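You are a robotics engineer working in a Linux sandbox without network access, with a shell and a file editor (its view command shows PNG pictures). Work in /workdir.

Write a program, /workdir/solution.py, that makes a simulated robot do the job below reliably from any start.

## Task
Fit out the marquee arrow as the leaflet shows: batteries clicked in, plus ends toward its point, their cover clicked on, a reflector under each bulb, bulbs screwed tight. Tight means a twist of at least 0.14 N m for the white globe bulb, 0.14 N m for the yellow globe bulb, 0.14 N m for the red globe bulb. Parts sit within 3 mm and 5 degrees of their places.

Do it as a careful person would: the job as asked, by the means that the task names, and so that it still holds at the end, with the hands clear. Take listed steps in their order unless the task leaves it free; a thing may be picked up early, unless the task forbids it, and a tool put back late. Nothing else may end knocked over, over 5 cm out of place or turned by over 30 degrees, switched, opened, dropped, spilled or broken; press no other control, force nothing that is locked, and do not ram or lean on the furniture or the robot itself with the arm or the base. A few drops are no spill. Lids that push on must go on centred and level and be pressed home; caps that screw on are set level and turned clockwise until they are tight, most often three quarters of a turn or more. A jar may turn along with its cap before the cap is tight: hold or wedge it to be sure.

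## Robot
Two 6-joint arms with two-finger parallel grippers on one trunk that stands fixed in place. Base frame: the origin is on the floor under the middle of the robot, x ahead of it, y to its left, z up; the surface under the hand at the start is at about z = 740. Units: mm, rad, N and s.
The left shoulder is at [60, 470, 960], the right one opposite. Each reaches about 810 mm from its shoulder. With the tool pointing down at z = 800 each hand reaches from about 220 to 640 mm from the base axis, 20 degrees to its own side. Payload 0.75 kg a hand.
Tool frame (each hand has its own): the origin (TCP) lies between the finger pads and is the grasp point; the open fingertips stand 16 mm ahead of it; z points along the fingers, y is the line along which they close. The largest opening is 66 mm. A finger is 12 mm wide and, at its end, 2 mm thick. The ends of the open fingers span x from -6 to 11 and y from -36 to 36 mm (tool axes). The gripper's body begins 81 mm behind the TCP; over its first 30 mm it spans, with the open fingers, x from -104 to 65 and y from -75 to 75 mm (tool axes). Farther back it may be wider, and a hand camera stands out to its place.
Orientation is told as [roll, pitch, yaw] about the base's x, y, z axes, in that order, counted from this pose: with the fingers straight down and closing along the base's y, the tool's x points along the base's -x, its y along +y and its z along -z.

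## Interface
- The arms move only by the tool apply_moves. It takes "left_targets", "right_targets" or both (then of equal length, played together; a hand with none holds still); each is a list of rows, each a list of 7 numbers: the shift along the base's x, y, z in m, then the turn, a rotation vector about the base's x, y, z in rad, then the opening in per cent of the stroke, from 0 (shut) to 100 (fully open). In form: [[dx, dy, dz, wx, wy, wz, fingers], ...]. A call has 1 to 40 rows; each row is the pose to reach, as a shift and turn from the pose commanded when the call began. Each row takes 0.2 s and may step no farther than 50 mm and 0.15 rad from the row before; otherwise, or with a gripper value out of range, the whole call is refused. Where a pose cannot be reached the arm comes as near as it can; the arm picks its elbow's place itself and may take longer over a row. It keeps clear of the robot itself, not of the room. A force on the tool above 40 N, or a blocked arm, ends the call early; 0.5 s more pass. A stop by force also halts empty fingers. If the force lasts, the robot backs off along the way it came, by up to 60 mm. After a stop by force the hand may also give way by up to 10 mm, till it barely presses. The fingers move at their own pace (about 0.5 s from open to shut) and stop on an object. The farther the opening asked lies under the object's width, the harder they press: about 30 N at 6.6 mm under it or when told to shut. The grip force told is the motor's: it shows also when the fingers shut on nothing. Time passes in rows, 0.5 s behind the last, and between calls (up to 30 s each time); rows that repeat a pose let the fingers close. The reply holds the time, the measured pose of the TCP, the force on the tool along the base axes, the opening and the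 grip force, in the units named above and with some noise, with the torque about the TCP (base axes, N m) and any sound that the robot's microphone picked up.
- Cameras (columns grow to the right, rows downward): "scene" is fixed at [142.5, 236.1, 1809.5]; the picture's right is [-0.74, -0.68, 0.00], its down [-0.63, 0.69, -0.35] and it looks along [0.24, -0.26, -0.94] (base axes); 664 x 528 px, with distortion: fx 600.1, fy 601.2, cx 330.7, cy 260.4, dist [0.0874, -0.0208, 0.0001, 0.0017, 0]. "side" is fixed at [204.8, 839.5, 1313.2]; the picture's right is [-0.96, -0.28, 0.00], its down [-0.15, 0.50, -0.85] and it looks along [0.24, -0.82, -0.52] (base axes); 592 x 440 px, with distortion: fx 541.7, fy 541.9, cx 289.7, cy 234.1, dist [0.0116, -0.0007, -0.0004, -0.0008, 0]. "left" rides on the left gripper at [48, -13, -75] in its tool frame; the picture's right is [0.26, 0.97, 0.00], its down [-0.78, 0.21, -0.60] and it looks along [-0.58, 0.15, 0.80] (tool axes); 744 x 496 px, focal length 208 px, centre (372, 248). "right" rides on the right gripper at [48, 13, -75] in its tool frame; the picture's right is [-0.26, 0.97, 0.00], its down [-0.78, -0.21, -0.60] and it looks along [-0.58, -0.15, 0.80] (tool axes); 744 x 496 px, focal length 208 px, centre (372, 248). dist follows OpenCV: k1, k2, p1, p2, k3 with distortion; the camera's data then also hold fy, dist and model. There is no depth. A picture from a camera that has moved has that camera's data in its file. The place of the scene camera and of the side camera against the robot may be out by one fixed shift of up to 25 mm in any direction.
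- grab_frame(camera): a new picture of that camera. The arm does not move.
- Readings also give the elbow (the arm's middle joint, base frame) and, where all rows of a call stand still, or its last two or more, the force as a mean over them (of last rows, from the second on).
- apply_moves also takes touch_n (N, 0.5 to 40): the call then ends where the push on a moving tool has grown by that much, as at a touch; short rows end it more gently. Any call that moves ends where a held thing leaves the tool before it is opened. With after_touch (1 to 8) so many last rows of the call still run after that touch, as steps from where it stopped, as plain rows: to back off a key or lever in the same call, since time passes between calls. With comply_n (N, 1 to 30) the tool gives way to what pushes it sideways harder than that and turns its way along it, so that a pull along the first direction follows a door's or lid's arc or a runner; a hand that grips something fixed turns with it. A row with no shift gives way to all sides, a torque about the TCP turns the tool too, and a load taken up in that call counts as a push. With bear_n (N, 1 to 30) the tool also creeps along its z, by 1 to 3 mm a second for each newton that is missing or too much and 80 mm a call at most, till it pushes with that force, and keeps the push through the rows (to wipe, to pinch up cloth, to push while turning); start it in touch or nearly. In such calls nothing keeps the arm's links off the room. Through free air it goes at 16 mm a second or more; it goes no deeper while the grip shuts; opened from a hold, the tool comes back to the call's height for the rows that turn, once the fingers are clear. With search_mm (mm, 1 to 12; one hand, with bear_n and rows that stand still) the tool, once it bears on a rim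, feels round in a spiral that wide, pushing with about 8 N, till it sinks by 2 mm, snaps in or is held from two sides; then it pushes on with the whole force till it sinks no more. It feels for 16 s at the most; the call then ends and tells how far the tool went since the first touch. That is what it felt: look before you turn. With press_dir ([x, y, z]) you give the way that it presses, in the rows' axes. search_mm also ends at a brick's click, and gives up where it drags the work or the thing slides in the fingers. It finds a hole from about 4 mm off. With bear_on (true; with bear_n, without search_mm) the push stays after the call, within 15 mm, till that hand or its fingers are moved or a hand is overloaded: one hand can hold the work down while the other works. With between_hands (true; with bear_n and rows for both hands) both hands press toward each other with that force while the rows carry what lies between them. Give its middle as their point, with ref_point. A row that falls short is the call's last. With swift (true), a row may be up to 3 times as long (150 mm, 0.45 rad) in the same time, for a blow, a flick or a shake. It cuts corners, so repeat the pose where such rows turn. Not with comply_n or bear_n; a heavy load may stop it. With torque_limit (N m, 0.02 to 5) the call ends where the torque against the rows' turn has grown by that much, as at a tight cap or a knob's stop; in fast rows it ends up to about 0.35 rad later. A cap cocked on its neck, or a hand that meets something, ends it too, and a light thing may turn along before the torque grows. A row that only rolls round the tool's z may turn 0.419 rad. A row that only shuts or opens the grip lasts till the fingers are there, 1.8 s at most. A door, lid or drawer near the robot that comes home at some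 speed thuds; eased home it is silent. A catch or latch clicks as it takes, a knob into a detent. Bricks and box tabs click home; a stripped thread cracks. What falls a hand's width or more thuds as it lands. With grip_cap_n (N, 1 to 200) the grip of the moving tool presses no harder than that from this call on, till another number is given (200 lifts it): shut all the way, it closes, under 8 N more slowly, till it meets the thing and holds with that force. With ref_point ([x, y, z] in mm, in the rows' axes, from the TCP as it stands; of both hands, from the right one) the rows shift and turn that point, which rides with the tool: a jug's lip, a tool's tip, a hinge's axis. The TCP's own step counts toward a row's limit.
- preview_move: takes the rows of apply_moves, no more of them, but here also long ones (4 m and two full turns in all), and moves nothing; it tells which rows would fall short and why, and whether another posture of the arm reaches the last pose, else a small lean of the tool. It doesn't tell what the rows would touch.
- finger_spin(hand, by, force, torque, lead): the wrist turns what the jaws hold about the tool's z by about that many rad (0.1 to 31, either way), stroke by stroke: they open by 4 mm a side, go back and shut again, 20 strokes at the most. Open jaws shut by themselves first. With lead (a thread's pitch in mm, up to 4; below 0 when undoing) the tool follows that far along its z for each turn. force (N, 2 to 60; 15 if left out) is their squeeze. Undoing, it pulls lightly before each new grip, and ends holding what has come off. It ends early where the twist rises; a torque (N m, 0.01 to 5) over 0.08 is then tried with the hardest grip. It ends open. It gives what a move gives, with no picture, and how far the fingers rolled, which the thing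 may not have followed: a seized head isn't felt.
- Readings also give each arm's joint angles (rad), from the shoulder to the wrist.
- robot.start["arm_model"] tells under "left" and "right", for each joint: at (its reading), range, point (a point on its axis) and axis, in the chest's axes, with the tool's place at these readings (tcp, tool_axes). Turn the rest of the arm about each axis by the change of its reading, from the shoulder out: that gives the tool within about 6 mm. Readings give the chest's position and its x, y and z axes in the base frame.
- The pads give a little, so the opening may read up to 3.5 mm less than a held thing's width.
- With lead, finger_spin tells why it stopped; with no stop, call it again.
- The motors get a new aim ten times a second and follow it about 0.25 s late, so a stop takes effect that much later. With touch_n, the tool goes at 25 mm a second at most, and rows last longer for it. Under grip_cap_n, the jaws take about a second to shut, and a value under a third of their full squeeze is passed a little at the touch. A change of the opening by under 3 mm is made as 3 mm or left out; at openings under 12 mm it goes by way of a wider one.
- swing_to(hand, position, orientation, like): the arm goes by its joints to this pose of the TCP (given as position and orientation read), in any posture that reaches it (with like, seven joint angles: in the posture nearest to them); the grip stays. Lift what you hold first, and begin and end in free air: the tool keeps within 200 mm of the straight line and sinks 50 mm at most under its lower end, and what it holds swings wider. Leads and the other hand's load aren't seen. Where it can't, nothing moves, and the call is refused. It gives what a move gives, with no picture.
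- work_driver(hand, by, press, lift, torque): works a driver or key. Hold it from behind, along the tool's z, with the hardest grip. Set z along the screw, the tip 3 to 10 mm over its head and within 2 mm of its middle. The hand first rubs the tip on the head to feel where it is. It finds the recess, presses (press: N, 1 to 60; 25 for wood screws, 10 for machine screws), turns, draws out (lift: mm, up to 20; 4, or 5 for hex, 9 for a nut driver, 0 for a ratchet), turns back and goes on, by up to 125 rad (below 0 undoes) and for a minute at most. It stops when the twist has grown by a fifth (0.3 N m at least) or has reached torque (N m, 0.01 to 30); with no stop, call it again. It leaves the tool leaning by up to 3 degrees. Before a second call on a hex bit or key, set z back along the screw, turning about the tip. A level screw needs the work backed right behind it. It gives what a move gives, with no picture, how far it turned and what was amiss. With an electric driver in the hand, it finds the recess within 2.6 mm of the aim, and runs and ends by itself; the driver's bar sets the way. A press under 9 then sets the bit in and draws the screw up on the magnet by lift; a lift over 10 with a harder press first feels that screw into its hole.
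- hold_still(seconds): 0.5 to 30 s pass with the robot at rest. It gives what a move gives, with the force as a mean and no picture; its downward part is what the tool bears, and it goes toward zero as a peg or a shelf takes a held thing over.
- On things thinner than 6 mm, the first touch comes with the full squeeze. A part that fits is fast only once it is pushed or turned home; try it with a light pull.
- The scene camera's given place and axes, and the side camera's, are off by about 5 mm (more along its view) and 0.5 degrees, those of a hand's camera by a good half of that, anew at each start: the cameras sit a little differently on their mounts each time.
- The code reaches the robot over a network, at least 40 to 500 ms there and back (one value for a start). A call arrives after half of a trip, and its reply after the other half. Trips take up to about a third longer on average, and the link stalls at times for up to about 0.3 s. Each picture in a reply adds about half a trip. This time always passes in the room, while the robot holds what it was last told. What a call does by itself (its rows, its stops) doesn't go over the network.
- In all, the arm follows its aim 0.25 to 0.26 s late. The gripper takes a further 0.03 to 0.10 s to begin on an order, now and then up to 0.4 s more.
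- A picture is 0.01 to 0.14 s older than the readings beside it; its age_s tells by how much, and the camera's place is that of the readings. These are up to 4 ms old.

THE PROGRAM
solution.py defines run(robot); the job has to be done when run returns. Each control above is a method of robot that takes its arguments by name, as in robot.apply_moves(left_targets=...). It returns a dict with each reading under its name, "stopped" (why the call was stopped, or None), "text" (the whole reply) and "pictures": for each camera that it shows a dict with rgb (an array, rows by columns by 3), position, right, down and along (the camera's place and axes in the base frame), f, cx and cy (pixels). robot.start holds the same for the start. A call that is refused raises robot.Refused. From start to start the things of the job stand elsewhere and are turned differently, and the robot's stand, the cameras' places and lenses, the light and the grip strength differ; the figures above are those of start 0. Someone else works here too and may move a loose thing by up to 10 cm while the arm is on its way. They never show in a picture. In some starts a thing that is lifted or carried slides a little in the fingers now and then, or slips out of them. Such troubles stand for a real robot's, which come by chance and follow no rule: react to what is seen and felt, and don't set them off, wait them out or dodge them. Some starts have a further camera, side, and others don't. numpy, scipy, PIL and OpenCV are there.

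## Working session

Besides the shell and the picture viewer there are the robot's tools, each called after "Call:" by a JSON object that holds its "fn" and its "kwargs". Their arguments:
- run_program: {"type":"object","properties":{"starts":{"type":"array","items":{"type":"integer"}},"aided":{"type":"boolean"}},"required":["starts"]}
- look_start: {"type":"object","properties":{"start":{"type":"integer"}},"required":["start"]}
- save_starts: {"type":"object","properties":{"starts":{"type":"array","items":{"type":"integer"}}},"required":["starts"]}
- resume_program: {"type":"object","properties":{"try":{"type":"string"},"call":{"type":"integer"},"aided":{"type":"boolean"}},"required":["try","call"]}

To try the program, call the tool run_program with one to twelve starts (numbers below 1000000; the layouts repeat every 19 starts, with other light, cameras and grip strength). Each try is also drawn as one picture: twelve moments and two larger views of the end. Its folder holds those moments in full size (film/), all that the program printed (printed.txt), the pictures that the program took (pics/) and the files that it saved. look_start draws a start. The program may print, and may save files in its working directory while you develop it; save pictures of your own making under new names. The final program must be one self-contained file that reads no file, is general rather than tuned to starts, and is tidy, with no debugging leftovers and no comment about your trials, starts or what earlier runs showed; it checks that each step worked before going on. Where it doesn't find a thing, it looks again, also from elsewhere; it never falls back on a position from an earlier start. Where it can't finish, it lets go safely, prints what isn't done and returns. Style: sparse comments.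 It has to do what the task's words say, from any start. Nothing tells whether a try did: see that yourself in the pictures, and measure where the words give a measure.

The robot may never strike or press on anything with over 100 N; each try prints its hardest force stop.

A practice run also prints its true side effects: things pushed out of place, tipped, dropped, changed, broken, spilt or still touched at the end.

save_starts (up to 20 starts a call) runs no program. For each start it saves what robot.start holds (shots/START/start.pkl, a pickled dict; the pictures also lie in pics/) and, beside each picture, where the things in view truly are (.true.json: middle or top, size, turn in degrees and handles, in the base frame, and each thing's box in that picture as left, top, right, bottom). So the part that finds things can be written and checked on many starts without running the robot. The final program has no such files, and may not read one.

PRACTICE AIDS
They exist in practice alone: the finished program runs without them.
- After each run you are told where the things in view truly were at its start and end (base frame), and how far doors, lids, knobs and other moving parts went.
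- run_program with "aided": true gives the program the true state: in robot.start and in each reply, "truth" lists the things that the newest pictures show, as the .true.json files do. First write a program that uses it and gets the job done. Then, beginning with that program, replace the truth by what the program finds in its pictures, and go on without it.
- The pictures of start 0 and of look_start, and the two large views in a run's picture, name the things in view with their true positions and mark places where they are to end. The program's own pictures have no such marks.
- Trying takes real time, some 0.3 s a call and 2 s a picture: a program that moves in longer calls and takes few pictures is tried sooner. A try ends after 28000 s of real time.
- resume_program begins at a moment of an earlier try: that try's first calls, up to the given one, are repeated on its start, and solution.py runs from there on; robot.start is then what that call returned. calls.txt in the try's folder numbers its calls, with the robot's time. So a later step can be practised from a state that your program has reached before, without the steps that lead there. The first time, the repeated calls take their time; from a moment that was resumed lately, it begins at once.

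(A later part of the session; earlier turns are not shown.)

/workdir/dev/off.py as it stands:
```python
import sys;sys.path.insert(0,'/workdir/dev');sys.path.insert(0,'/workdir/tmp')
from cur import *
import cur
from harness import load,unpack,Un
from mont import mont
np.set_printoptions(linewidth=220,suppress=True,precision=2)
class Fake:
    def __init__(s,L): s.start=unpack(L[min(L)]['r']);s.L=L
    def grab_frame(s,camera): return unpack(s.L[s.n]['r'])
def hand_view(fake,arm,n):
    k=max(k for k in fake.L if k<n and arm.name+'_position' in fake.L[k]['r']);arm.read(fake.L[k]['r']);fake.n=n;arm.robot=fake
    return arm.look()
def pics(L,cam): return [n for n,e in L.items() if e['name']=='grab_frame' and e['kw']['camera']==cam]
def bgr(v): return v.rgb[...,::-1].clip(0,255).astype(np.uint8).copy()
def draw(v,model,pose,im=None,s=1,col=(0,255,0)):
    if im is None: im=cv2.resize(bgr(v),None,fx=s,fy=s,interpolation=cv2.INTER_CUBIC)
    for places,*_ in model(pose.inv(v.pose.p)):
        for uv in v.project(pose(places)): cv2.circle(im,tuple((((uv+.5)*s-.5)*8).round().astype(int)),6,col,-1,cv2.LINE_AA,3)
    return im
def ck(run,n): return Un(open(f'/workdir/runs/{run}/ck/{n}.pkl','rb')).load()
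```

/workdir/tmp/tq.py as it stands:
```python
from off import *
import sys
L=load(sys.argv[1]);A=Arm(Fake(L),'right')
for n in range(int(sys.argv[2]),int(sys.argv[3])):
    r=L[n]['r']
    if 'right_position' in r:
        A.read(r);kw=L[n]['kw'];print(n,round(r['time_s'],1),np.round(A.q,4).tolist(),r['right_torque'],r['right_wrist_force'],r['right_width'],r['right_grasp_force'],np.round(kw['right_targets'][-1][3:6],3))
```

```bash
cd /workdir && ls && wc -l src/*.py && ./py tmp/tq.py 045_start117 17 31
```

```text
build.py
dev
pics
py
runs
shots
solution.py
src
start0
sub.py
tmp
trc
tt
   373 src/a_core.py
   280 src/b_see.py
    80 src/c_cal.py
   138 src/d_parts.py
   205 src/e_survey.py
   268 src/f_bench.py
   719 src/g_hand.py
   301 src/h_job.py
  2364 totalTraceback (most recent call last):
  File "/workdir/tmp/tq.py", line 7, in <module>
    A.read(r);kw=L[n]['kw'];print(n,round(r['time_s'],1),np.round(A.q,4).tolist(),r['right_torque'],r['right_wrist_force'],r['right_width'],r['right_grasp_force'],np.round(kw['right_targets'][-1][3:6],3))
                                                                                                                                                                            ~~^^^^^^^^^^^^^^^^^
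KeyError: 'right_targets'
```

```bash
cd /workdir && cat src/a_core.py
```

```text
"""Fits out the marquee arrow: batteries, cover, reflectors, bulbs."""
import copy
import itertools
import math
import re
from collections import namedtuple
from functools import cached_property, lru_cache

import cv2
import numpy as np
from scipy.optimize import least_squares
from scipy.sparse import csgraph, csr_matrix
from scipy.spatial.transform import Rotation

from harness import P, checkpoint, tb  #D
cv2.setNumThreads(1)

TABLE = 740.0
UP = np.array([0.0, 0.0, 1.0])
DOWNWARD = np.diag([-1.0, 1.0, -1.0])
STROKE, FINGERTIP = 66.0, 16.0
PLATE_FRONT, PLATE_TOP = 177.0, 834.0  # the plate that the arms stand on


class Trouble(Exception):
    """A step did not work."""


# ---------------------------------------------------------------- geometry

def vec(*values):
    return np.array(values, float)


def norm(v):
    return float(np.linalg.norm(v))


def unit(v):
    return v / (np.linalg.norm(v, axis=-1, keepdims=True) + 1e-12)


def rot(v):
    return cv2.Rodrigues(np.asarray(v, float))[0]


def rotvec(R):
    return Rotation.from_matrix(R).as_rotvec()


def rot_y(a):
    c, s = math.cos(a), math.sin(a)
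    return np.array([[c, 0, s], [0, 1, 0], [-s, 0, c]])


def rot_z(a):
    c, s = math.cos(a), math.sin(a)
    return np.array([[c, -s, 0], [s, c, 0], [0, 0, 1]])


def wrap(a):
    return (a + math.pi) % (2 * math.pi) - math.pi


def heading(v):
    return math.atan2(v[1], v[0])


def angle(a, b):
    return math.acos(np.clip(unit(a) @ unit(b), -1, 1))


def turn_onto(a, b):
    """The least rotation that takes direction a to direction b."""
    return rot(unit(np.cross(a, b)) * angle(a, b))


def framed(z, x):
    """The rotation with that z axis whose x axis is nearest to x."""
    y = unit(np.cross(z, x))
    return np.c_[np.cross(y, z), y, z]


class Pose:
    def __init__(self, p, R=None):
        self.p = np.array(p, float)
        self.R = np.eye(3) if R is None else R

    def __mul__(self, other):
        return Pose(self.p + self.R @ other.p, self.R @ other.R)

    def __call__(self, points):
        return np.asarray(points, float) @ self.R.T + self.p

    @property
    def inv(self):
        return Pose(-self.R.T @ self.p, self.R.T)

    @property
    def yaw(self):
        return heading(self.R[:, 0])

    def shifted(self, d):
        return Pose(self.p + d, self.R)

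    def turned(self, R, about):
        return Pose(about + R @ (self.p - about), R @ self.R)

    def nudged(self, x):
        return Pose(self.p + x[:3], rot(x[3:]) @ self.R)

    def minus(self, other):
        return np.r_[self.p - other.p, rotvec(self.R @ other.R.T)]


def flat(x, y, yaw, z=TABLE):
    return Pose([x, y, z], rot_z(yaw))


def pointing(p, yaw, lean=0.0):
    """Tool pose, fingers down, that leans toward its yaw about the closing line."""
    return Pose(p, rot_z(yaw) @ rot_y(-lean) @ DOWNWARD)


# -------------------------------------------------------------------- arms

class Chain:
    """Kinematics of one arm. Errors: 6 joint zeros, 3 shifts, 2 tilts, 3 lengths."""

    def __init__(self, model, chest, errors=np.zeros(14)):
        self.model, self.chest = model, chest
        points = np.array(model['point'])
        upper = points[3] - points[1]
        hand = np.array(model['tcp']) - points[5]
        side = model['axis'][0][2]
        self.signs = vec(side, 1, 1, side, 1, side)
        self.bend = math.atan2(norm(upper[:2]), upper[2]) - model['at'][1]
        self.lengths = vec(norm(upper), norm(points[5] - points[3]), norm(hand)) + errors[11:]
        self.zeros = errors[:6]
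        self.base = Pose(chest + points[1] + errors[6:9], rot(np.r_[errors[9:11], 0]))
        self.limits = np.delete(model['range'], 2, 0)

    def frames(self, q):
        q = q + self.zeros
        waist = self.base.R @ rot_z(q[0])
        elbow = self.base.p + self.lengths[0] * (waist @ rot_y(q[1] + self.bend))[:, 2]
        forearm = waist @ rot_y(q[1] + q[2]) @ rot_z(q[3])
        wrist = elbow + self.lengths[1] * forearm[:, 2]
        R = forearm @ rot_y(q[4]) @ rot_z(q[5])
        points = [self.base.p, self.base.p, elbow, wrist, wrist, wrist]
        axes = [waist[:, 2], waist[:, 1], waist[:, 1], forearm[:, 2], forearm[:, 1], R[:, 2]]
        return Pose(wrist + self.lengths[2] * R[:, 2], R), np.array(points), np.array(axes)

    def pose(self, q):
        return self.frames(q)[0]

    def jacobian(self, q):
        tool, points, axes = self.frames(q)
        return np.vstack([np.cross(axes, tool.p - points).T, axes.T])

    def span(self, tool):
        return norm(tool.p - self.lengths[2] * tool.R[:, 2] - self.base.p)

    def joints(self, tool, slack=1e-6):
        """Elbow-up joint angles; out of reach the arm is stretched toward the pose."""
        tool = self.base.inv * tool
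        a, b, c = self.lengths
        w = tool.p - c * tool.R[:, 2]
        d = min(norm(w), a + b - slack)
        q0 = heading(w)
        inner = math.acos(np.clip((a * a + d * d - b * b) / (2 * a * d), -1, 1))
        q1 = math.atan2(norm(w[:2]), w[2]) - inner - self.bend
        q2 = math.acos(np.clip((d * d - a * a - b * b) / (2 * a * b), -1, 1)) + self.bend
        M = (rot_z(q0) @ rot_y(q1 + q2)).T @ tool.R
        wrist = heading(M[:, 2]), math.acos(np.clip(M[2, 2], -1, 1)), math.atan2(M[2, 1], -M[2, 0])
        return vec(q0, q1, q2, *wrist) - self.zeros


class Arm:
    """Moves one arm in calibrated space and makes up for its joints' friction."""

    STIFFNESS = vec(150, 235, 235, 20, 20, 10)
    NOISE = vec(1.2, 2.0, 2.5, 4.0, 3.5, 4.0) * 1e-3
    SPAN = 594.0

    def __init__(self, robot, name):
        start = robot.start
        self.robot, self.name = robot, name
        self.side = 1 if name == 'left' else -1
        self.nominal = self.chain = Chain(start['arm_model'][name], np.array(start['chest position']))
        along = unit(vec(-0.5766, 0.1528 * self.side, 0.8026))
        right = unit(np.cross(np.cross(along, [0.256 * self.side, 0.9667, 0]), along))
        self.nominal_mount = self.mount = Pose([48.2, -12.75 * self.side, -75.0],
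                                               np.c_[right, np.cross(along, right), along])
        self.opening = STROKE
        self.read(start)
        self.command = Pose(self.nominal.pose(self.q).p, DOWNWARD)
        self.aim = self.nominal.joints(self.command)
        self.bias, self.play = np.zeros(6), vec(5.5, 12, 7.5, 2, 1.5, 4) * 1e-3
        self.bias = self.aim - self.aim_for(self.q)
        self.doubt = np.tile(np.diag([0.01, 0.002]) ** 2, (6, 1, 1))
        self.lost, self.clicked, self.held, self.load = False, False, None, np.zeros(6)

    @property
    def tool(self):
        return self.chain.pose(self.q)

    def read(self, reply):
        def get(key):
            return np.array(reply[f'{self.name}_{key}'], float)

        turn = Rotation.from_euler('xyz', get('orientation')).as_matrix()
        self.q = self.nominal.joints(Pose(get('position'), turn @ DOWNWARD))
        self.width = float(get('width'))
        self.force, self.torque = get('wrist_force'), get('torque')
        self.reply = reply

    def reaches(self, tool, margin=0.0):
        if self.chain.span(tool) > self.SPAN - margin:
            return False
        q = self.chain.joints(tool)
        inside = (q > self.chain.limits[:, 0] + 0.1) & (q < self.chain.limits[:, 1] - 0.1)
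        if not (inside.all() and q[4] > 0.3 and abs(q[3]) < 1.5):
            return False
        if tool.p[0] > PLATE_FRONT + 160:
            return True
        points = self.nominal.pose(q)(gripper_points(STROKE))
        return not ((points[:, 0] < PLATE_FRONT + 8) & (points[:, 2] < PLATE_TOP + 8)).any()

    def line(self, q, goal, pace=45.0):
        """Joint rows of an eased straight move from the joints q."""
        start, end = self.chain.pose(q), self.chain.joints(goal, 3.0)
        change = goal.minus(start)
        lean = np.cross(start.R[:, 2], goal.R[:, 2])
        lean = unit(lean) * angle(start.R[:, 2], goal.R[:, 2])
        steps = max(norm(change[:3]) / pace, norm(change[3:]) / 0.14, np.abs(end - q).max() / 0.2)
        count = int(1.3 * steps) + 2
        rows = []
        for t in np.linspace(0, 1, count + 1)[1:]:
            s = t + 0.3 * t * t * (1 - t) * 3 - 0.3 * t * (1 - t) ** 2
            row = self.chain.joints(Pose(start.p + s * change[:3], rot(s * lean) @ start.R), 3.0)
            row[5] = q[5] + s * (end[5] - q[5])
            rows.append(row)
        return rows

    def stretch(self, q):
        """How much more than usual the arm's own weight loads the shoulder."""
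        wrist = self.nominal.frames(q)[1][3] - self.nominal.base.p
        return vec(0, norm(wrist[:2]) / 555 - 0.72, 0, 0, 0, 0)

    def aim_for(self, q, way=0):
        """The motor aims under which the joints, coming that way, stop at q."""
        stretch = self.stretch(q)
        return q + self.bias - 0.04 * stretch + way * (1 + stretch) * self.play

    def aims(self, rows):
        """Motor aims that lead each joint through its friction; and each joint's last way."""
        aims, last, aim, way = [], self.q, self.aim - self.load, np.zeros(6)
        for row in rows:
            moving = np.abs(row - last) > 7e-4
            way = np.where(moving, np.sign(row - last), way)
            aim = np.where(moving, self.aim_for(row, way), aim)
            last = np.where(moving, row, last)
            aims.append(aim)
        return aims, way

    def strain(self, q, force):
        return self.chain.jacobian(q)[:3].T @ force / 1000 / self.STIFFNESS

    def send(self, aims, opening=None, **options):
        """Plays motor aims, split to the robot's limits; returns why it stopped, if it did."""
        if opening is not None:
            self.opening = min(opening, STROKE)
        rows, last = [], self.aim
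        for aim in aims:
            step = self.nominal.pose(aim).minus(self.nominal.pose(last))
            rolls = np.abs(aim - last)[:5].max() < 1e-9
            turn = abs(aim - last)[5] / 0.4 if rolls else norm(step[3:]) / 0.145
            parts = int(max(norm(step[:3]) / 48, turn)) + 1
            rows += [last + (aim - last) * (k + 1) / parts for k in range(parts)]
            last = aim
        while rows:
            targets = []
            for aim in rows[:40]:
                change = self.nominal.pose(aim).minus(self.command)
                if norm(change[3:]) > 2.9:
                    break
                targets.append([*(change[:3] / 1000), *change[3:], 100 * self.opening / STROKE])
            try:
                reply = self.robot.apply_moves(**{self.name + '_targets': targets}, **options)
            except self.robot.Refused as refusal:
                raise Trouble(str(refusal))
            self.aim = rows[len(targets) - 1]
            self.command = self.nominal.pose(self.aim)
            rows = rows[len(targets):]
            self.read(reply)
            self.clicked |= bool(re.search('heard.*(snap|click)', reply['text']))
            if reply['stopped']:
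                self.resync()
                return reply['stopped']
        return None

    def resync(self):
        """Guesses the robot's commanded pose after the robot itself has changed it."""
        self.aim, self.lost, self.load = self.aim_for(self.q), True, np.zeros(6)
        self.command = self.nominal.pose(self.aim)

    def follow(self, rows, opening=None, force=None, **options):
        """Moves through joint rows against a force; with none it learns the joints' sag and friction."""
        before = self.q
        aims, way = self.aims(rows)
        forces = np.broadcast_to(0 if force is None else force, (len(rows), 3))
        loads = np.array([self.strain(row, force) for row, force in zip(rows, forces)])
        self.load = loads[-1]
        stopped = self.send(aims + loads, opening, **options)
        if force is None and not stopped:
            if not self.lost and norm(self.tool.p - self.chain.pose(rows[-1]).p) > 30:
                self.resync()
                return 'the arm fell short'
            self.learn(way, np.abs(np.array(rows) - before).max(0))
        return stopped

    def learn(self, way, travel):
        if self.lost:
            self.aim, self.lost = self.aim_for(self.q, way), False
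            self.command = self.nominal.pose(self.aim)
            self.doubt[:, 0, 0] += (2 * self.NOISE + self.play * (way == 0)) ** 2
            return
        self.doubt[:, 0, 0] += (0.25 * self.NOISE) ** 2 + (0.012 * min(travel[:5].max(), 0.4)) ** 2
        self.doubt[:, 1, 1] += (0.002 * min(travel[:5].max(), 0.4)) ** 2
        surprises = self.aim - self.aim_for(self.q, way)
        for k in np.flatnonzero(way):
            h = vec(1, way[k])
            gain = self.doubt[k] @ h / (h @ self.doubt[k] @ h + self.NOISE[k] ** 2)
            self.bias[k] += gain[0] * surprises[k]
            self.play[k] = max(0, self.play[k] + gain[1] * surprises[k])
            self.doubt[k] -= np.outer(gain, h @ self.doubt[k])

    def move(self, *goals, opening=None, pace=45.0, force=None):
        rows = [self.q]
        for goal in goals:
            rows += self.line(rows[-1], goal, pace)
        stopped = self.follow(rows[1:], opening, force)
        if stopped:
            raise Trouble(stopped)

    def settle(self, goal, within=0.6, tries=4):
        """Corrects the pose until the tool is within so many mm of the goal."""
        for _ in range(tries):
            error = self.tool.minus(goal)
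            if norm(error[:3] * [1, 1, 0.5]) + 30 * norm(error[3:]) < within + 0.15:
                break
            self.move(goal, pace=12.0)

    def bear(self, q, force):
        """Presses with a force from where the joints q would put the tool."""
        self.load = self.strain(q, force)
        aim = self.aim_for(q) + self.load
        return self.send([(self.aim + aim) / 2, aim])

    def relax(self):
        return self.bear(self.q, np.zeros(3))

    def grip(self, opening, force=200):
        self.send([self.aim] * 2, opening, grip_cap_n=force)

    def look(self):
        picture = self.robot.grab_frame(camera=self.name)['pictures'][self.name]
        view = View(picture)
        self.q = view.q = self.nominal.joints(view.pose * self.nominal_mount.inv)
        view.arm, view.width = self, self.width
        view.pose = self.tool * self.mount
        return view
```

```bash
cd /workdir && cat src/h_job.py
```

```text
# ----------------------------------------------------------------- the job

STEPS = ([('battery', k) for k in range(3)] + [('cover', 0)] + [('reflector', k) for k in range(5)]
         + [(BULBS[k], k) for k in range(4, -1, -1)])
# Views of the arrow for calibration: place on the arrow, height, yaw, lean and roll.
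CALIBRATION_VIEWS = [(0, 0, 900, 0, 0.3, 0), (60, -30, 865, 0.9, 0.1, 0.15), (-70, 20, 855, -0.9, 0.15, -0.15),
                     (0, 40, 845, 0.3, 0.55, 0.2), (40, 0, 845, -0.5, 0.4, -0.3), (-30, -30, 835, 0, 0, 0)]
GREY_RING = np.vstack([segment(a + 22 * out, b + 22 * out, out, 12, None)[0] for a, b, _, out in walls()])


class Job:
    def __init__(self, robot):
        self.robot, self.bench, self.scene_pose = robot, None, None
        self.steps, self.refuted, self.put_downs = STEPS, [], 0
        self.hands = [Hand(robot, name) for name in ('left', 'right')]

    @property
    def remaining(self):
        return [step for step in self.steps if not self.bench or step not in self.bench.fitted]

    def scene(self):
        view = View(self.robot.grab_frame(camera='scene')['pictures']['scene'])
        view.pose = self.scene_pose or view.pose
        return view

    def park(self, but=None):
        for hand in self.hands:
            if hand is not but:
                hand.park()

    # Getting to know the table

    def sight(self, finder, complaint):
        """What a finder sees on the table, and in which view: the scene camera's or, failing that, a hand's."""
        self.park()
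        for hand in (None, None, *self.hands):
            if hand:
                hand.travel(pointing([290, 50 * hand.side, 1075], 0))
            view = hand.look() if hand else self.scene()
            self.park()
            found = finder(view)
            if found:
                return found, view
        raise Trouble(complaint)

    def calibrate(self, hand, calibration):
        shoulder, good = hand.chain.base.p, 0
        for k, (u, v, z, yaw, lean, roll) in enumerate(CALIBRATION_VIEWS):
            point = lifted(calibration.arrow(calibration.x)([u, v, 0])[:2], z)
            out = unit((point - shoulder) * [1, 1, 0])
            tool = Pose(point, rot(out * roll) @ pointing(point, heading(out) + yaw, lean).R)
            while hand.chain.span(tool) > hand.SPAN - 5:
                tool = tool.shifted(-10 * out)
            hand.move(tool)
            view = hand.look()
            if k < 3:
                calibration.add_fingers(view)
            good += calibration.add_arrow(view)
        hand.move(hand.tool.shifted(80 * UP))
        hand.park()
        P('calibrated', hand.name, good, len(calibration.fingers))  #D
        return good >= 4

    def set_up(self):
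        """Calibrates the hands and the scene camera on the arrow, which has to stay put meanwhile."""
        def arrow_in(view):
            return find_arrow(view, spread=(8, 8, 15, *[0.05 if view.arm else 0.01] * 2, 0.05))

        for _ in range(4):
            before, first = self.sight(arrow_in, 'the arrow is not found')
            calibration = Calibration(self.hands, before.pose)
            if all(self.calibrate(hand, calibration) for hand in self.hands):
                after, view = self.sight(arrow_in, 'the arrow is not found')
                if first.arm or view.arm or np.abs(view.project(after.pose(RIM)) - view.project(before.pose(RIM))).max() < 1.5:
                    break
        else:
            raise Trouble('the hands cannot be calibrated')
        arrow = calibration.arrow(calibration.x)
        if not view.arm:
            self.scene_pose = arrow * after.pose.inv * view.pose
        trays, _ = self.sight(lambda view: Survey(view, arrow(GREY_RING)).trays(), 'the trays are not found')
        survey = Survey(self.scene(), arrow(GREY_RING))
        self.bench = Bench(arrow, trays, survey.clutter())
        for hand in self.hands:
            hand.bench = self.bench
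        P('arrow', state_of(arrow), tb('arrow'))  #D
        self.list_parts(survey)

    def survey(self, view):
        bench = self.bench
        return Survey(view, lifted(GRID[(widened(bench.heights(), 10) == TABLE) & (bench.inside > -40)], TABLE))

    def sighted(self, survey, name):
        """Parts of a kind in a picture, set on the ground that lies under them."""
        bench, eye = self.bench, survey.view.pose.p
        for score, pose in survey.things(name, (bench.inside > -170) & (bench.ground <= RACK_TOP)):
            def on_ray(z):
                return pose.p + (pose.p - eye) * (z - pose.p[2]) / (pose.p - eye)[2]

            ground = bench.ground_at(pose.p)
            if name in BULBS:
                racked = bench.ground_at(on_ray(IN_RACK)) == RACK_TOP
                pose = Pose(on_ray(IN_RACK if racked else min(ground, RACK_TOP) + KINDS[name].rest))
            else:
                ground = ground if ground != TRAY_RIM else TRAY_FLOOR
                pose = Pose([*on_ray(ground + 9)[:2], ground + KINDS[name].rest], pose.R @ (LYING.R if name == 'battery' else np.eye(3)))
            model = globe_model if name in BULBS else KINDS[name].model
            fit = locate([survey.view], model, [pose], disc(10, 2), [3, 3, 0.5, 0.01, 0.01, 0.08])
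            misses = sum(part.kind == name and part.near(pose, 20) for part in self.refuted)
            yield Part(name, fit.pose if fit.score > 0.6 else pose, eye, 0.5 * score + 0.5 * fit.score - 0.15 * misses)

    def list_parts(self, survey, keep=False):
        """Notes the likeliest places of the parts that are still to be fitted."""
        bench = self.bench
        busy = bool(bench.begun) or any(hand.held for hand in self.hands)
        wanted = [name for name, _ in self.remaining[busy:]]
        seats = list(bench.filled) + [('cover', 0)] * ('battery' in wanted)
        seated = [Part(name, bench.arrow * bench.seat(name, k)) for name, k in seats]
        found = bench.loose * keep + [part for name in set(wanted) for part in self.sighted(survey, name)]
        bench.loose = []
        for part in sorted(found, key=lambda part: -part.score):
            alike = [other for other in seated if other.kind == part.kind or (other.kind, part.kind) == ('reflector', 'white bulb')]
            if (not any(part.in_line(other.pose, 14) for other in alike) and not any(part.near(other.pose, 28) for other in bench.loose)
                    and sum(other.kind == part.kind for other in bench.loose) < wanted.count(part.kind)):
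                bench.loose.append(part)
                P('listed', part.kind, part.pose.p.round(), part.score, tb(part.kind, part.pose.p))  #D

    def look_again(self):
        """Finds the arrow, the trays and the loose parts anew."""
        fit, view = self.sight(lambda view: find_arrow(view, self.bench.filled, (8, 8, 0.3, 0.001, 0.001, 0.05)), 'the arrow is not found')
        P('scene arrow', state_of(fit.pose), fit.score, bool(view.arm), 'had', state_of(self.bench.arrow), tb('arrow'))  #D
        self.bench.arrow = flat(*state_of(fit.pose), ARROW_FOOT)
        survey = self.survey(self.scene() if view.arm else view)
        trays = survey.trays()
        if trays and all(norm(tray.p - self.bench.trays[name].p) < 150 for name, tray in trays.items()):
            P('trays', *[tray.minus(self.bench.trays[name])[[0, 1, 5]] for name, tray in trays.items()])  #D
            self.bench.set_trays(trays)
        self.list_parts(survey)

    def search(self, name):
        """A loose part of a kind; if none is known, it is looked for from the scene camera and the hands."""
        bench = self.bench
        strips = [(hand, y * hand.side) for hand in self.hands[::-1 if name in BULBS else 1] for y in (330, 110, 550)]
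        for look in [None, 'scene'] + strips:
            if look == 'scene':
                self.look_again()
            elif look:
                hand, y = look
                self.park(but=hand)
                hand.travel(pointing([430, y, 1030], -hand.side * math.pi / 2), None if hand.held else STROKE)
                self.list_parts(self.survey(hand.look()), keep=True)
            parts = [part for part in bench.loose if part.kind == name]
            likely = [(self.distance(self.hand_for(part), part) - 2000 * min(part.score, 0.75)
                       - 200 * (bench.ground_at(part.pose.p) == TABLE), part)
                      for part in parts if part.score > (0.48 if name == 'reflector' else 0.65)]
            if likely:
                return best(likely, None)
        return best([(-part.score, part) for part in parts], f'no {name} is found')

    # The work

    @staticmethod
    def distance(hand, part):
        return norm((part.pose.p - hand.chain.base.p)[:2])

    def hand_for(self, part):
        usual = self.hands[part.kind not in ('battery', 'reflector')]
        return min(self.hands, key=lambda hand: (max(self.distance(hand, part), 700), hand is not usual))

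    def need(self, name, k, hand=None):
        """Which hand has to reach which point of the arrow, and from how far; with a reflector it may lean."""
        hand = hand or self.hands[name not in ('battery', 'reflector')]
        return hand, self.bench.seat(name, k).p, 574 + max(70 - 25 * self.put_downs, 0) * (name == 'reflector')

    def next_slide(self, needs):
        """The hand, its grip and the arrow's poses for a good part of a way to where the arrow is needed."""
        bench, routes, options = self.bench, Routes(self.bench), []
        goals = [bench.serves(routes.states, *need) for need in needs] + [bench.at_home(routes.states, 20, 0.17)]
        for arrows in itertools.islice(routes.toward(goals), 10):
            hand, (_, grip, served) = max(((hand, hand.pull(arrows)) for hand in self.hands), key=lambda option: option[1][0])
            P('pull', hand.name, grip and (grip.p, slant(grip)), len(served), len(arrows) - 1)  #D
            options += [(-len(served), (hand, grip, served))] * bool(served)
            if len(served) > 3 or 0 < len(served) == len(arrows) - 1:
                return hand, grip, served
        return best(options, 'the arrow cannot be slid into reach')

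    def arranged(self, needs):
        """Whether the first need is met or, with none, whether the arrow is back in its place."""
        state = state_of(self.bench.arrow)
        return self.bench.serves(state, *needs[0][:2], needs[0][2] + 10) if needs else self.bench.at_home(state, 35, 0.35)

    def arrange(self, needs):
        """Slides the arrow to where it is needed, with a fresh look at the table before and after each slide."""
        for _ in range(12):
            self.look_again()
            if self.arranged(needs):
                return
            hand, grip, arrows = self.next_slide(needs)
            hand.slide(grip, arrows)
        raise Trouble('the arrow does not get where it is needed')

    def needs(self, hand=None):
        return [self.need(*self.remaining[0], hand)] + [self.need(*step) for step in self.remaining[1:]]

    def fetch(self, name, k):
        """The hand that holds a part for a seat, the right way round."""
        for _ in range(6):
            part = self.search(name)
            hand = self.hand_for(part)
            if not self.arranged(self.needs(hand)):
                self.arrange(self.needs(hand))
                continue
            self.park(but=hand)
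            if hand.take(part, k):
                return hand
            self.put_down(hand)
        raise Trouble(f'the {name} cannot be taken the right way round')

    def put_down(self, hand):
        self.put_downs += 1
        hand.put_down(self.bench.arrow * self.bench.seat(*self.remaining[0]))

    def fit(self):
        bench, (name, k) = self.bench, self.remaining[0]
        if bench.begun:
            hand = self.need(name, k)[0]
            if not self.arranged(self.needs()):
                self.arrange(self.needs())
            self.park(but=hand)
        else:
            hand = next((hand for hand in self.hands if hand.held), None) or self.fetch(name, k)
            {'battery': hand.lay_in, 'cover': hand.click_on, 'reflector': hand.set_in}.get(name, hand.start_thread)(k)
        if bench.begun and name == 'battery':
            if not hand.clicked:
                hand.push_home(name, k)
        elif bench.begun:
            if name in BULBS:
                hand.screw_home(name, k)
            hand.check_seat(name, k)
        bench.fitted.add((name, k))
        bench.begun, self.refuted, self.put_downs = None, [], 0
        for hand in self.hands:
            hand.clicked = False

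    def recover(self, lay_down):
        """Gets the hands clear after a step went wrong, and looks at the table again."""
        for hand in self.hands:
            if hand.held or hand.tool.p[2] < 900:
                hand.back_off()
            if hand.held and (lay_down or not hand.holds()):
                self.put_down(hand)
        self.look_again()

    def insist(self, action, *arguments):
        last = None
        for attempt in range(9):
            try:
                if last:
                    self.recover(lay_down=isinstance(last, Awkward) or attempt % 2 == 0)
                return action(*arguments)
            except Trouble as trouble:
                print('Trying again:', trouble)
                P('TROUBLE', trouble)  #D
                checkpoint(self, 'trouble')  #D
                last = trouble
                if isinstance(trouble, Missing):
                    self.refuted.append(trouble.part)
                    if trouble.part.kind in BULBS and attempt > 1:
                        self.steps = sorted(self.steps, key=lambda step: step[0] == trouble.part.kind)
        raise last

    def work(self):
        if not self.bench:
            self.set_up()
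        while self.remaining:
            checkpoint(self, self.remaining[0])  #D
            self.insist(self.fit)
        checkpoint(self, 'home')  #D
        self.insist(self.arrange, [])

    def leave(self):
        for hand in self.hands:
            try:
                if hand.held:
                    hand.put_down()
                hand.park()
            except Trouble as trouble:
                print(f'The {hand.name} hand could not be cleared: {trouble}')


def run(robot):
    job = Job(robot)
    try:
        job.work()
    except (Trouble, np.linalg.LinAlgError) as trouble:
        undone = ', '.join(f'{name} in seat {k + 1}' for name, k in job.remaining)
        print(f'Not finished, as {trouble}. Not done:', undone or 'sliding the arrow back to its place')
    finally:
        job.leave()
```

```bash
cd /workdir && cat src/c_cal.py && cat tmp/tq.py && sed -n 1,40p runs/045_start117/calls.txt && W=190 ./trc 045_start117
```

```text
# ------------------------------------------------------------- calibration

class Calibration:
    """Estimates an arm's joint zeros and its camera's mount from views of the arrow and the fingers."""

    SPREAD = np.r_[0.02, 0.015, 0.015, 0.04, 0.03, 0.06, 3, 3, 3, 0.004, 0.004, 1, 1, 1, 3, 3, 3, 0.004, 0.004, 0.004]
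    SCATTER = vec(0.3, 0.3, 0.3, 0.0012, 0.0012, 0.0012)

    def __init__(self, arms, arrow):
        self.arms, self.guess = arms, vec(*arrow.p[:2], arrow.yaw)
        self.spread = np.r_[np.tile(self.SPREAD, len(arms)), 20, 20, 0.03]
        self.x = np.zeros(len(self.spread))
        self.cov = np.eye(len(self.x))
        self.sightings, self.fingers = [], []
        for arm in arms:
            arm.chain, arm.mount = arm.nominal, arm.nominal_mount

    def unpack(self, x, arm):
        k = len(self.SPREAD) * self.arms.index(arm)
        errors = (x * self.spread)[k:k + len(self.SPREAD)]
        return Chain(arm.nominal.model, arm.nominal.chest, errors[:14]), arm.nominal_mount.nudged(errors[14:])

    def arrow(self, x):
        return flat(*(self.guess + (x * self.spread)[-3:]), ARROW_FOOT)

    def misfits(self, x):
        parts = {arm: self.unpack(x, arm) for arm in self.arms}
        rows = []
        for arm, q, seen, weight in self.sightings:
            chain, mount = parts[arm]
            rows.append(weight @ seen.minus((chain.pose(q) * mount).inv * self.arrow(x)))
        for arm, seen, weight in self.fingers:
            rows.append(weight @ seen.minus(parts[arm][1].inv))
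        return np.concatenate([row / (1 + row @ row / 60) ** 0.25 for row in rows] + [x])

    def weight(self, fit, camera, scatter):
        """The fitted pose in the camera's frame, and the weight of an error in it."""
        turn = np.kron(np.eye(2), camera.R.T)
        cov = turn @ np.linalg.inv(fit.info + 1e-6 * np.eye(6)) @ turn.T
        seen = camera.inv * fit.pose
        lever = np.eye(6)
        lever[:3, 3:] = np.cross(np.eye(3), seen.p).T
        cov += lever @ np.diag(scatter ** 2) @ lever.T
        return seen, np.linalg.inv(np.linalg.cholesky(cov))

    def solve(self):
        result = least_squares(self.misfits, self.x, method='lm', xtol=1e-4, ftol=1e-4)
        self.x, self.cov = result.x, np.linalg.inv(result.jac.T @ result.jac)
        for arm in self.arms:
            arm.chain, arm.mount = self.unpack(self.x, arm)

    def add_fingers(self, view):
        arm = view.arm
        fit = Fit([view.within(view.pose * arm.mount.inv)], finger_model(view.width), Pose([0, 0, 0]), [3, 3, 3, 0.005, 0.005, 0.005],
                  (22, 14, 8, 4, 2), masked=False)
        if fit.score > 0.63:
            self.fingers.append((arm, *self.weight(fit, arm.mount, self.SCATTER / 2)))
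            self.solve()
        return fit.score > 0.63

    def add_arrow(self, view):
        def expected(x):
            chain, mount = self.unpack(x, view.arm)
            return view.pose * (chain.pose(view.q) * mount).inv * self.arrow(x)

        view.pose = view.arm.chain.pose(view.q) * view.arm.mount
        prior = expected(self.x)
        J = np.array([expected(self.x + 0.01 * e).minus(prior) for e in np.eye(len(self.x))]).T / 0.01
        cov = 2 * J @ self.cov @ J.T + np.diag((4 * self.SCATTER) ** 2)
        draws = np.random.default_rng(0).multivariate_normal(np.zeros(6), cov, 3000)
        starts = reddest(view, [prior.nudged(draw) for draw in draws])
        fits = [Fit([view], arrow_model(), prior, cov, (12, 8, 5, 3, 2), start) for start in starts]
        fit = max(fits, key=lambda f: f.count)
        good = fit.score > 0.63 and fit.count > 80
        if good:
            self.sightings.append((view.arm, view.q, *self.weight(fit, view.pose, self.SCATTER)))
            self.solve()
        return good
from off import *
import sys
L=load(sys.argv[1]);A=Arm(Fake(L),'right')
for n in range(int(sys.argv[2]),int(sys.argv[3])):
    r=L[n]['r']
    if 'right_position' in r:
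        A.read(r);kw=L[n]['kw'];print(n,round(r['time_s'],1),np.round(A.q,4).tolist(),r['right_torque'],r['right_wrist_force'],r['right_width'],r['right_grasp_force'],np.round(kw['right_targets'][-1][3:6],3))
1 3.5 s apply_moves
2 6.5 s apply_moves
3 6.6 s grab_frame
4 12.7 s apply_moves
5 12.8 s grab_frame
6 15.8 s apply_moves
7 15.9 s grab_frame
8 20.1 s apply_moves
9 20.1 s grab_frame
10 23.7 s apply_moves
11 23.8 s grab_frame
12 26.9 s apply_moves
13 27.0 s grab_frame
14 29.6 s apply_moves
15 29.7 s grab_frame
16 31.7 s apply_moves
17 36.0 s apply_moves
18 40.2 s apply_moves
19 40.3 s grab_frame
20 43.2 s apply_moves
21 43.4 s grab_frame
22 48.3 s apply_moves
23 48.4 s grab_frame
24 52.1 s apply_moves
25 52.2 s grab_frame
26 55.6 s apply_moves
27 55.7 s grab_frame
28 58.5 s apply_moves
29 58.7 s grab_frame
30 60.7 s apply_moves
31 65.2 s apply_moves
[17] calibrated left 6 3
[31] GAVE UP the arm fell short [('battery', 0), ('battery', 1), ('battery', 2), ('cover', 0), ('reflector', 0), ('reflector', 1), ('reflector', 2), ('reflector', 3), ('reflector', 4), ('red
[31] time 65.2 36
[31] end; real 63 s cpu 7 s
```

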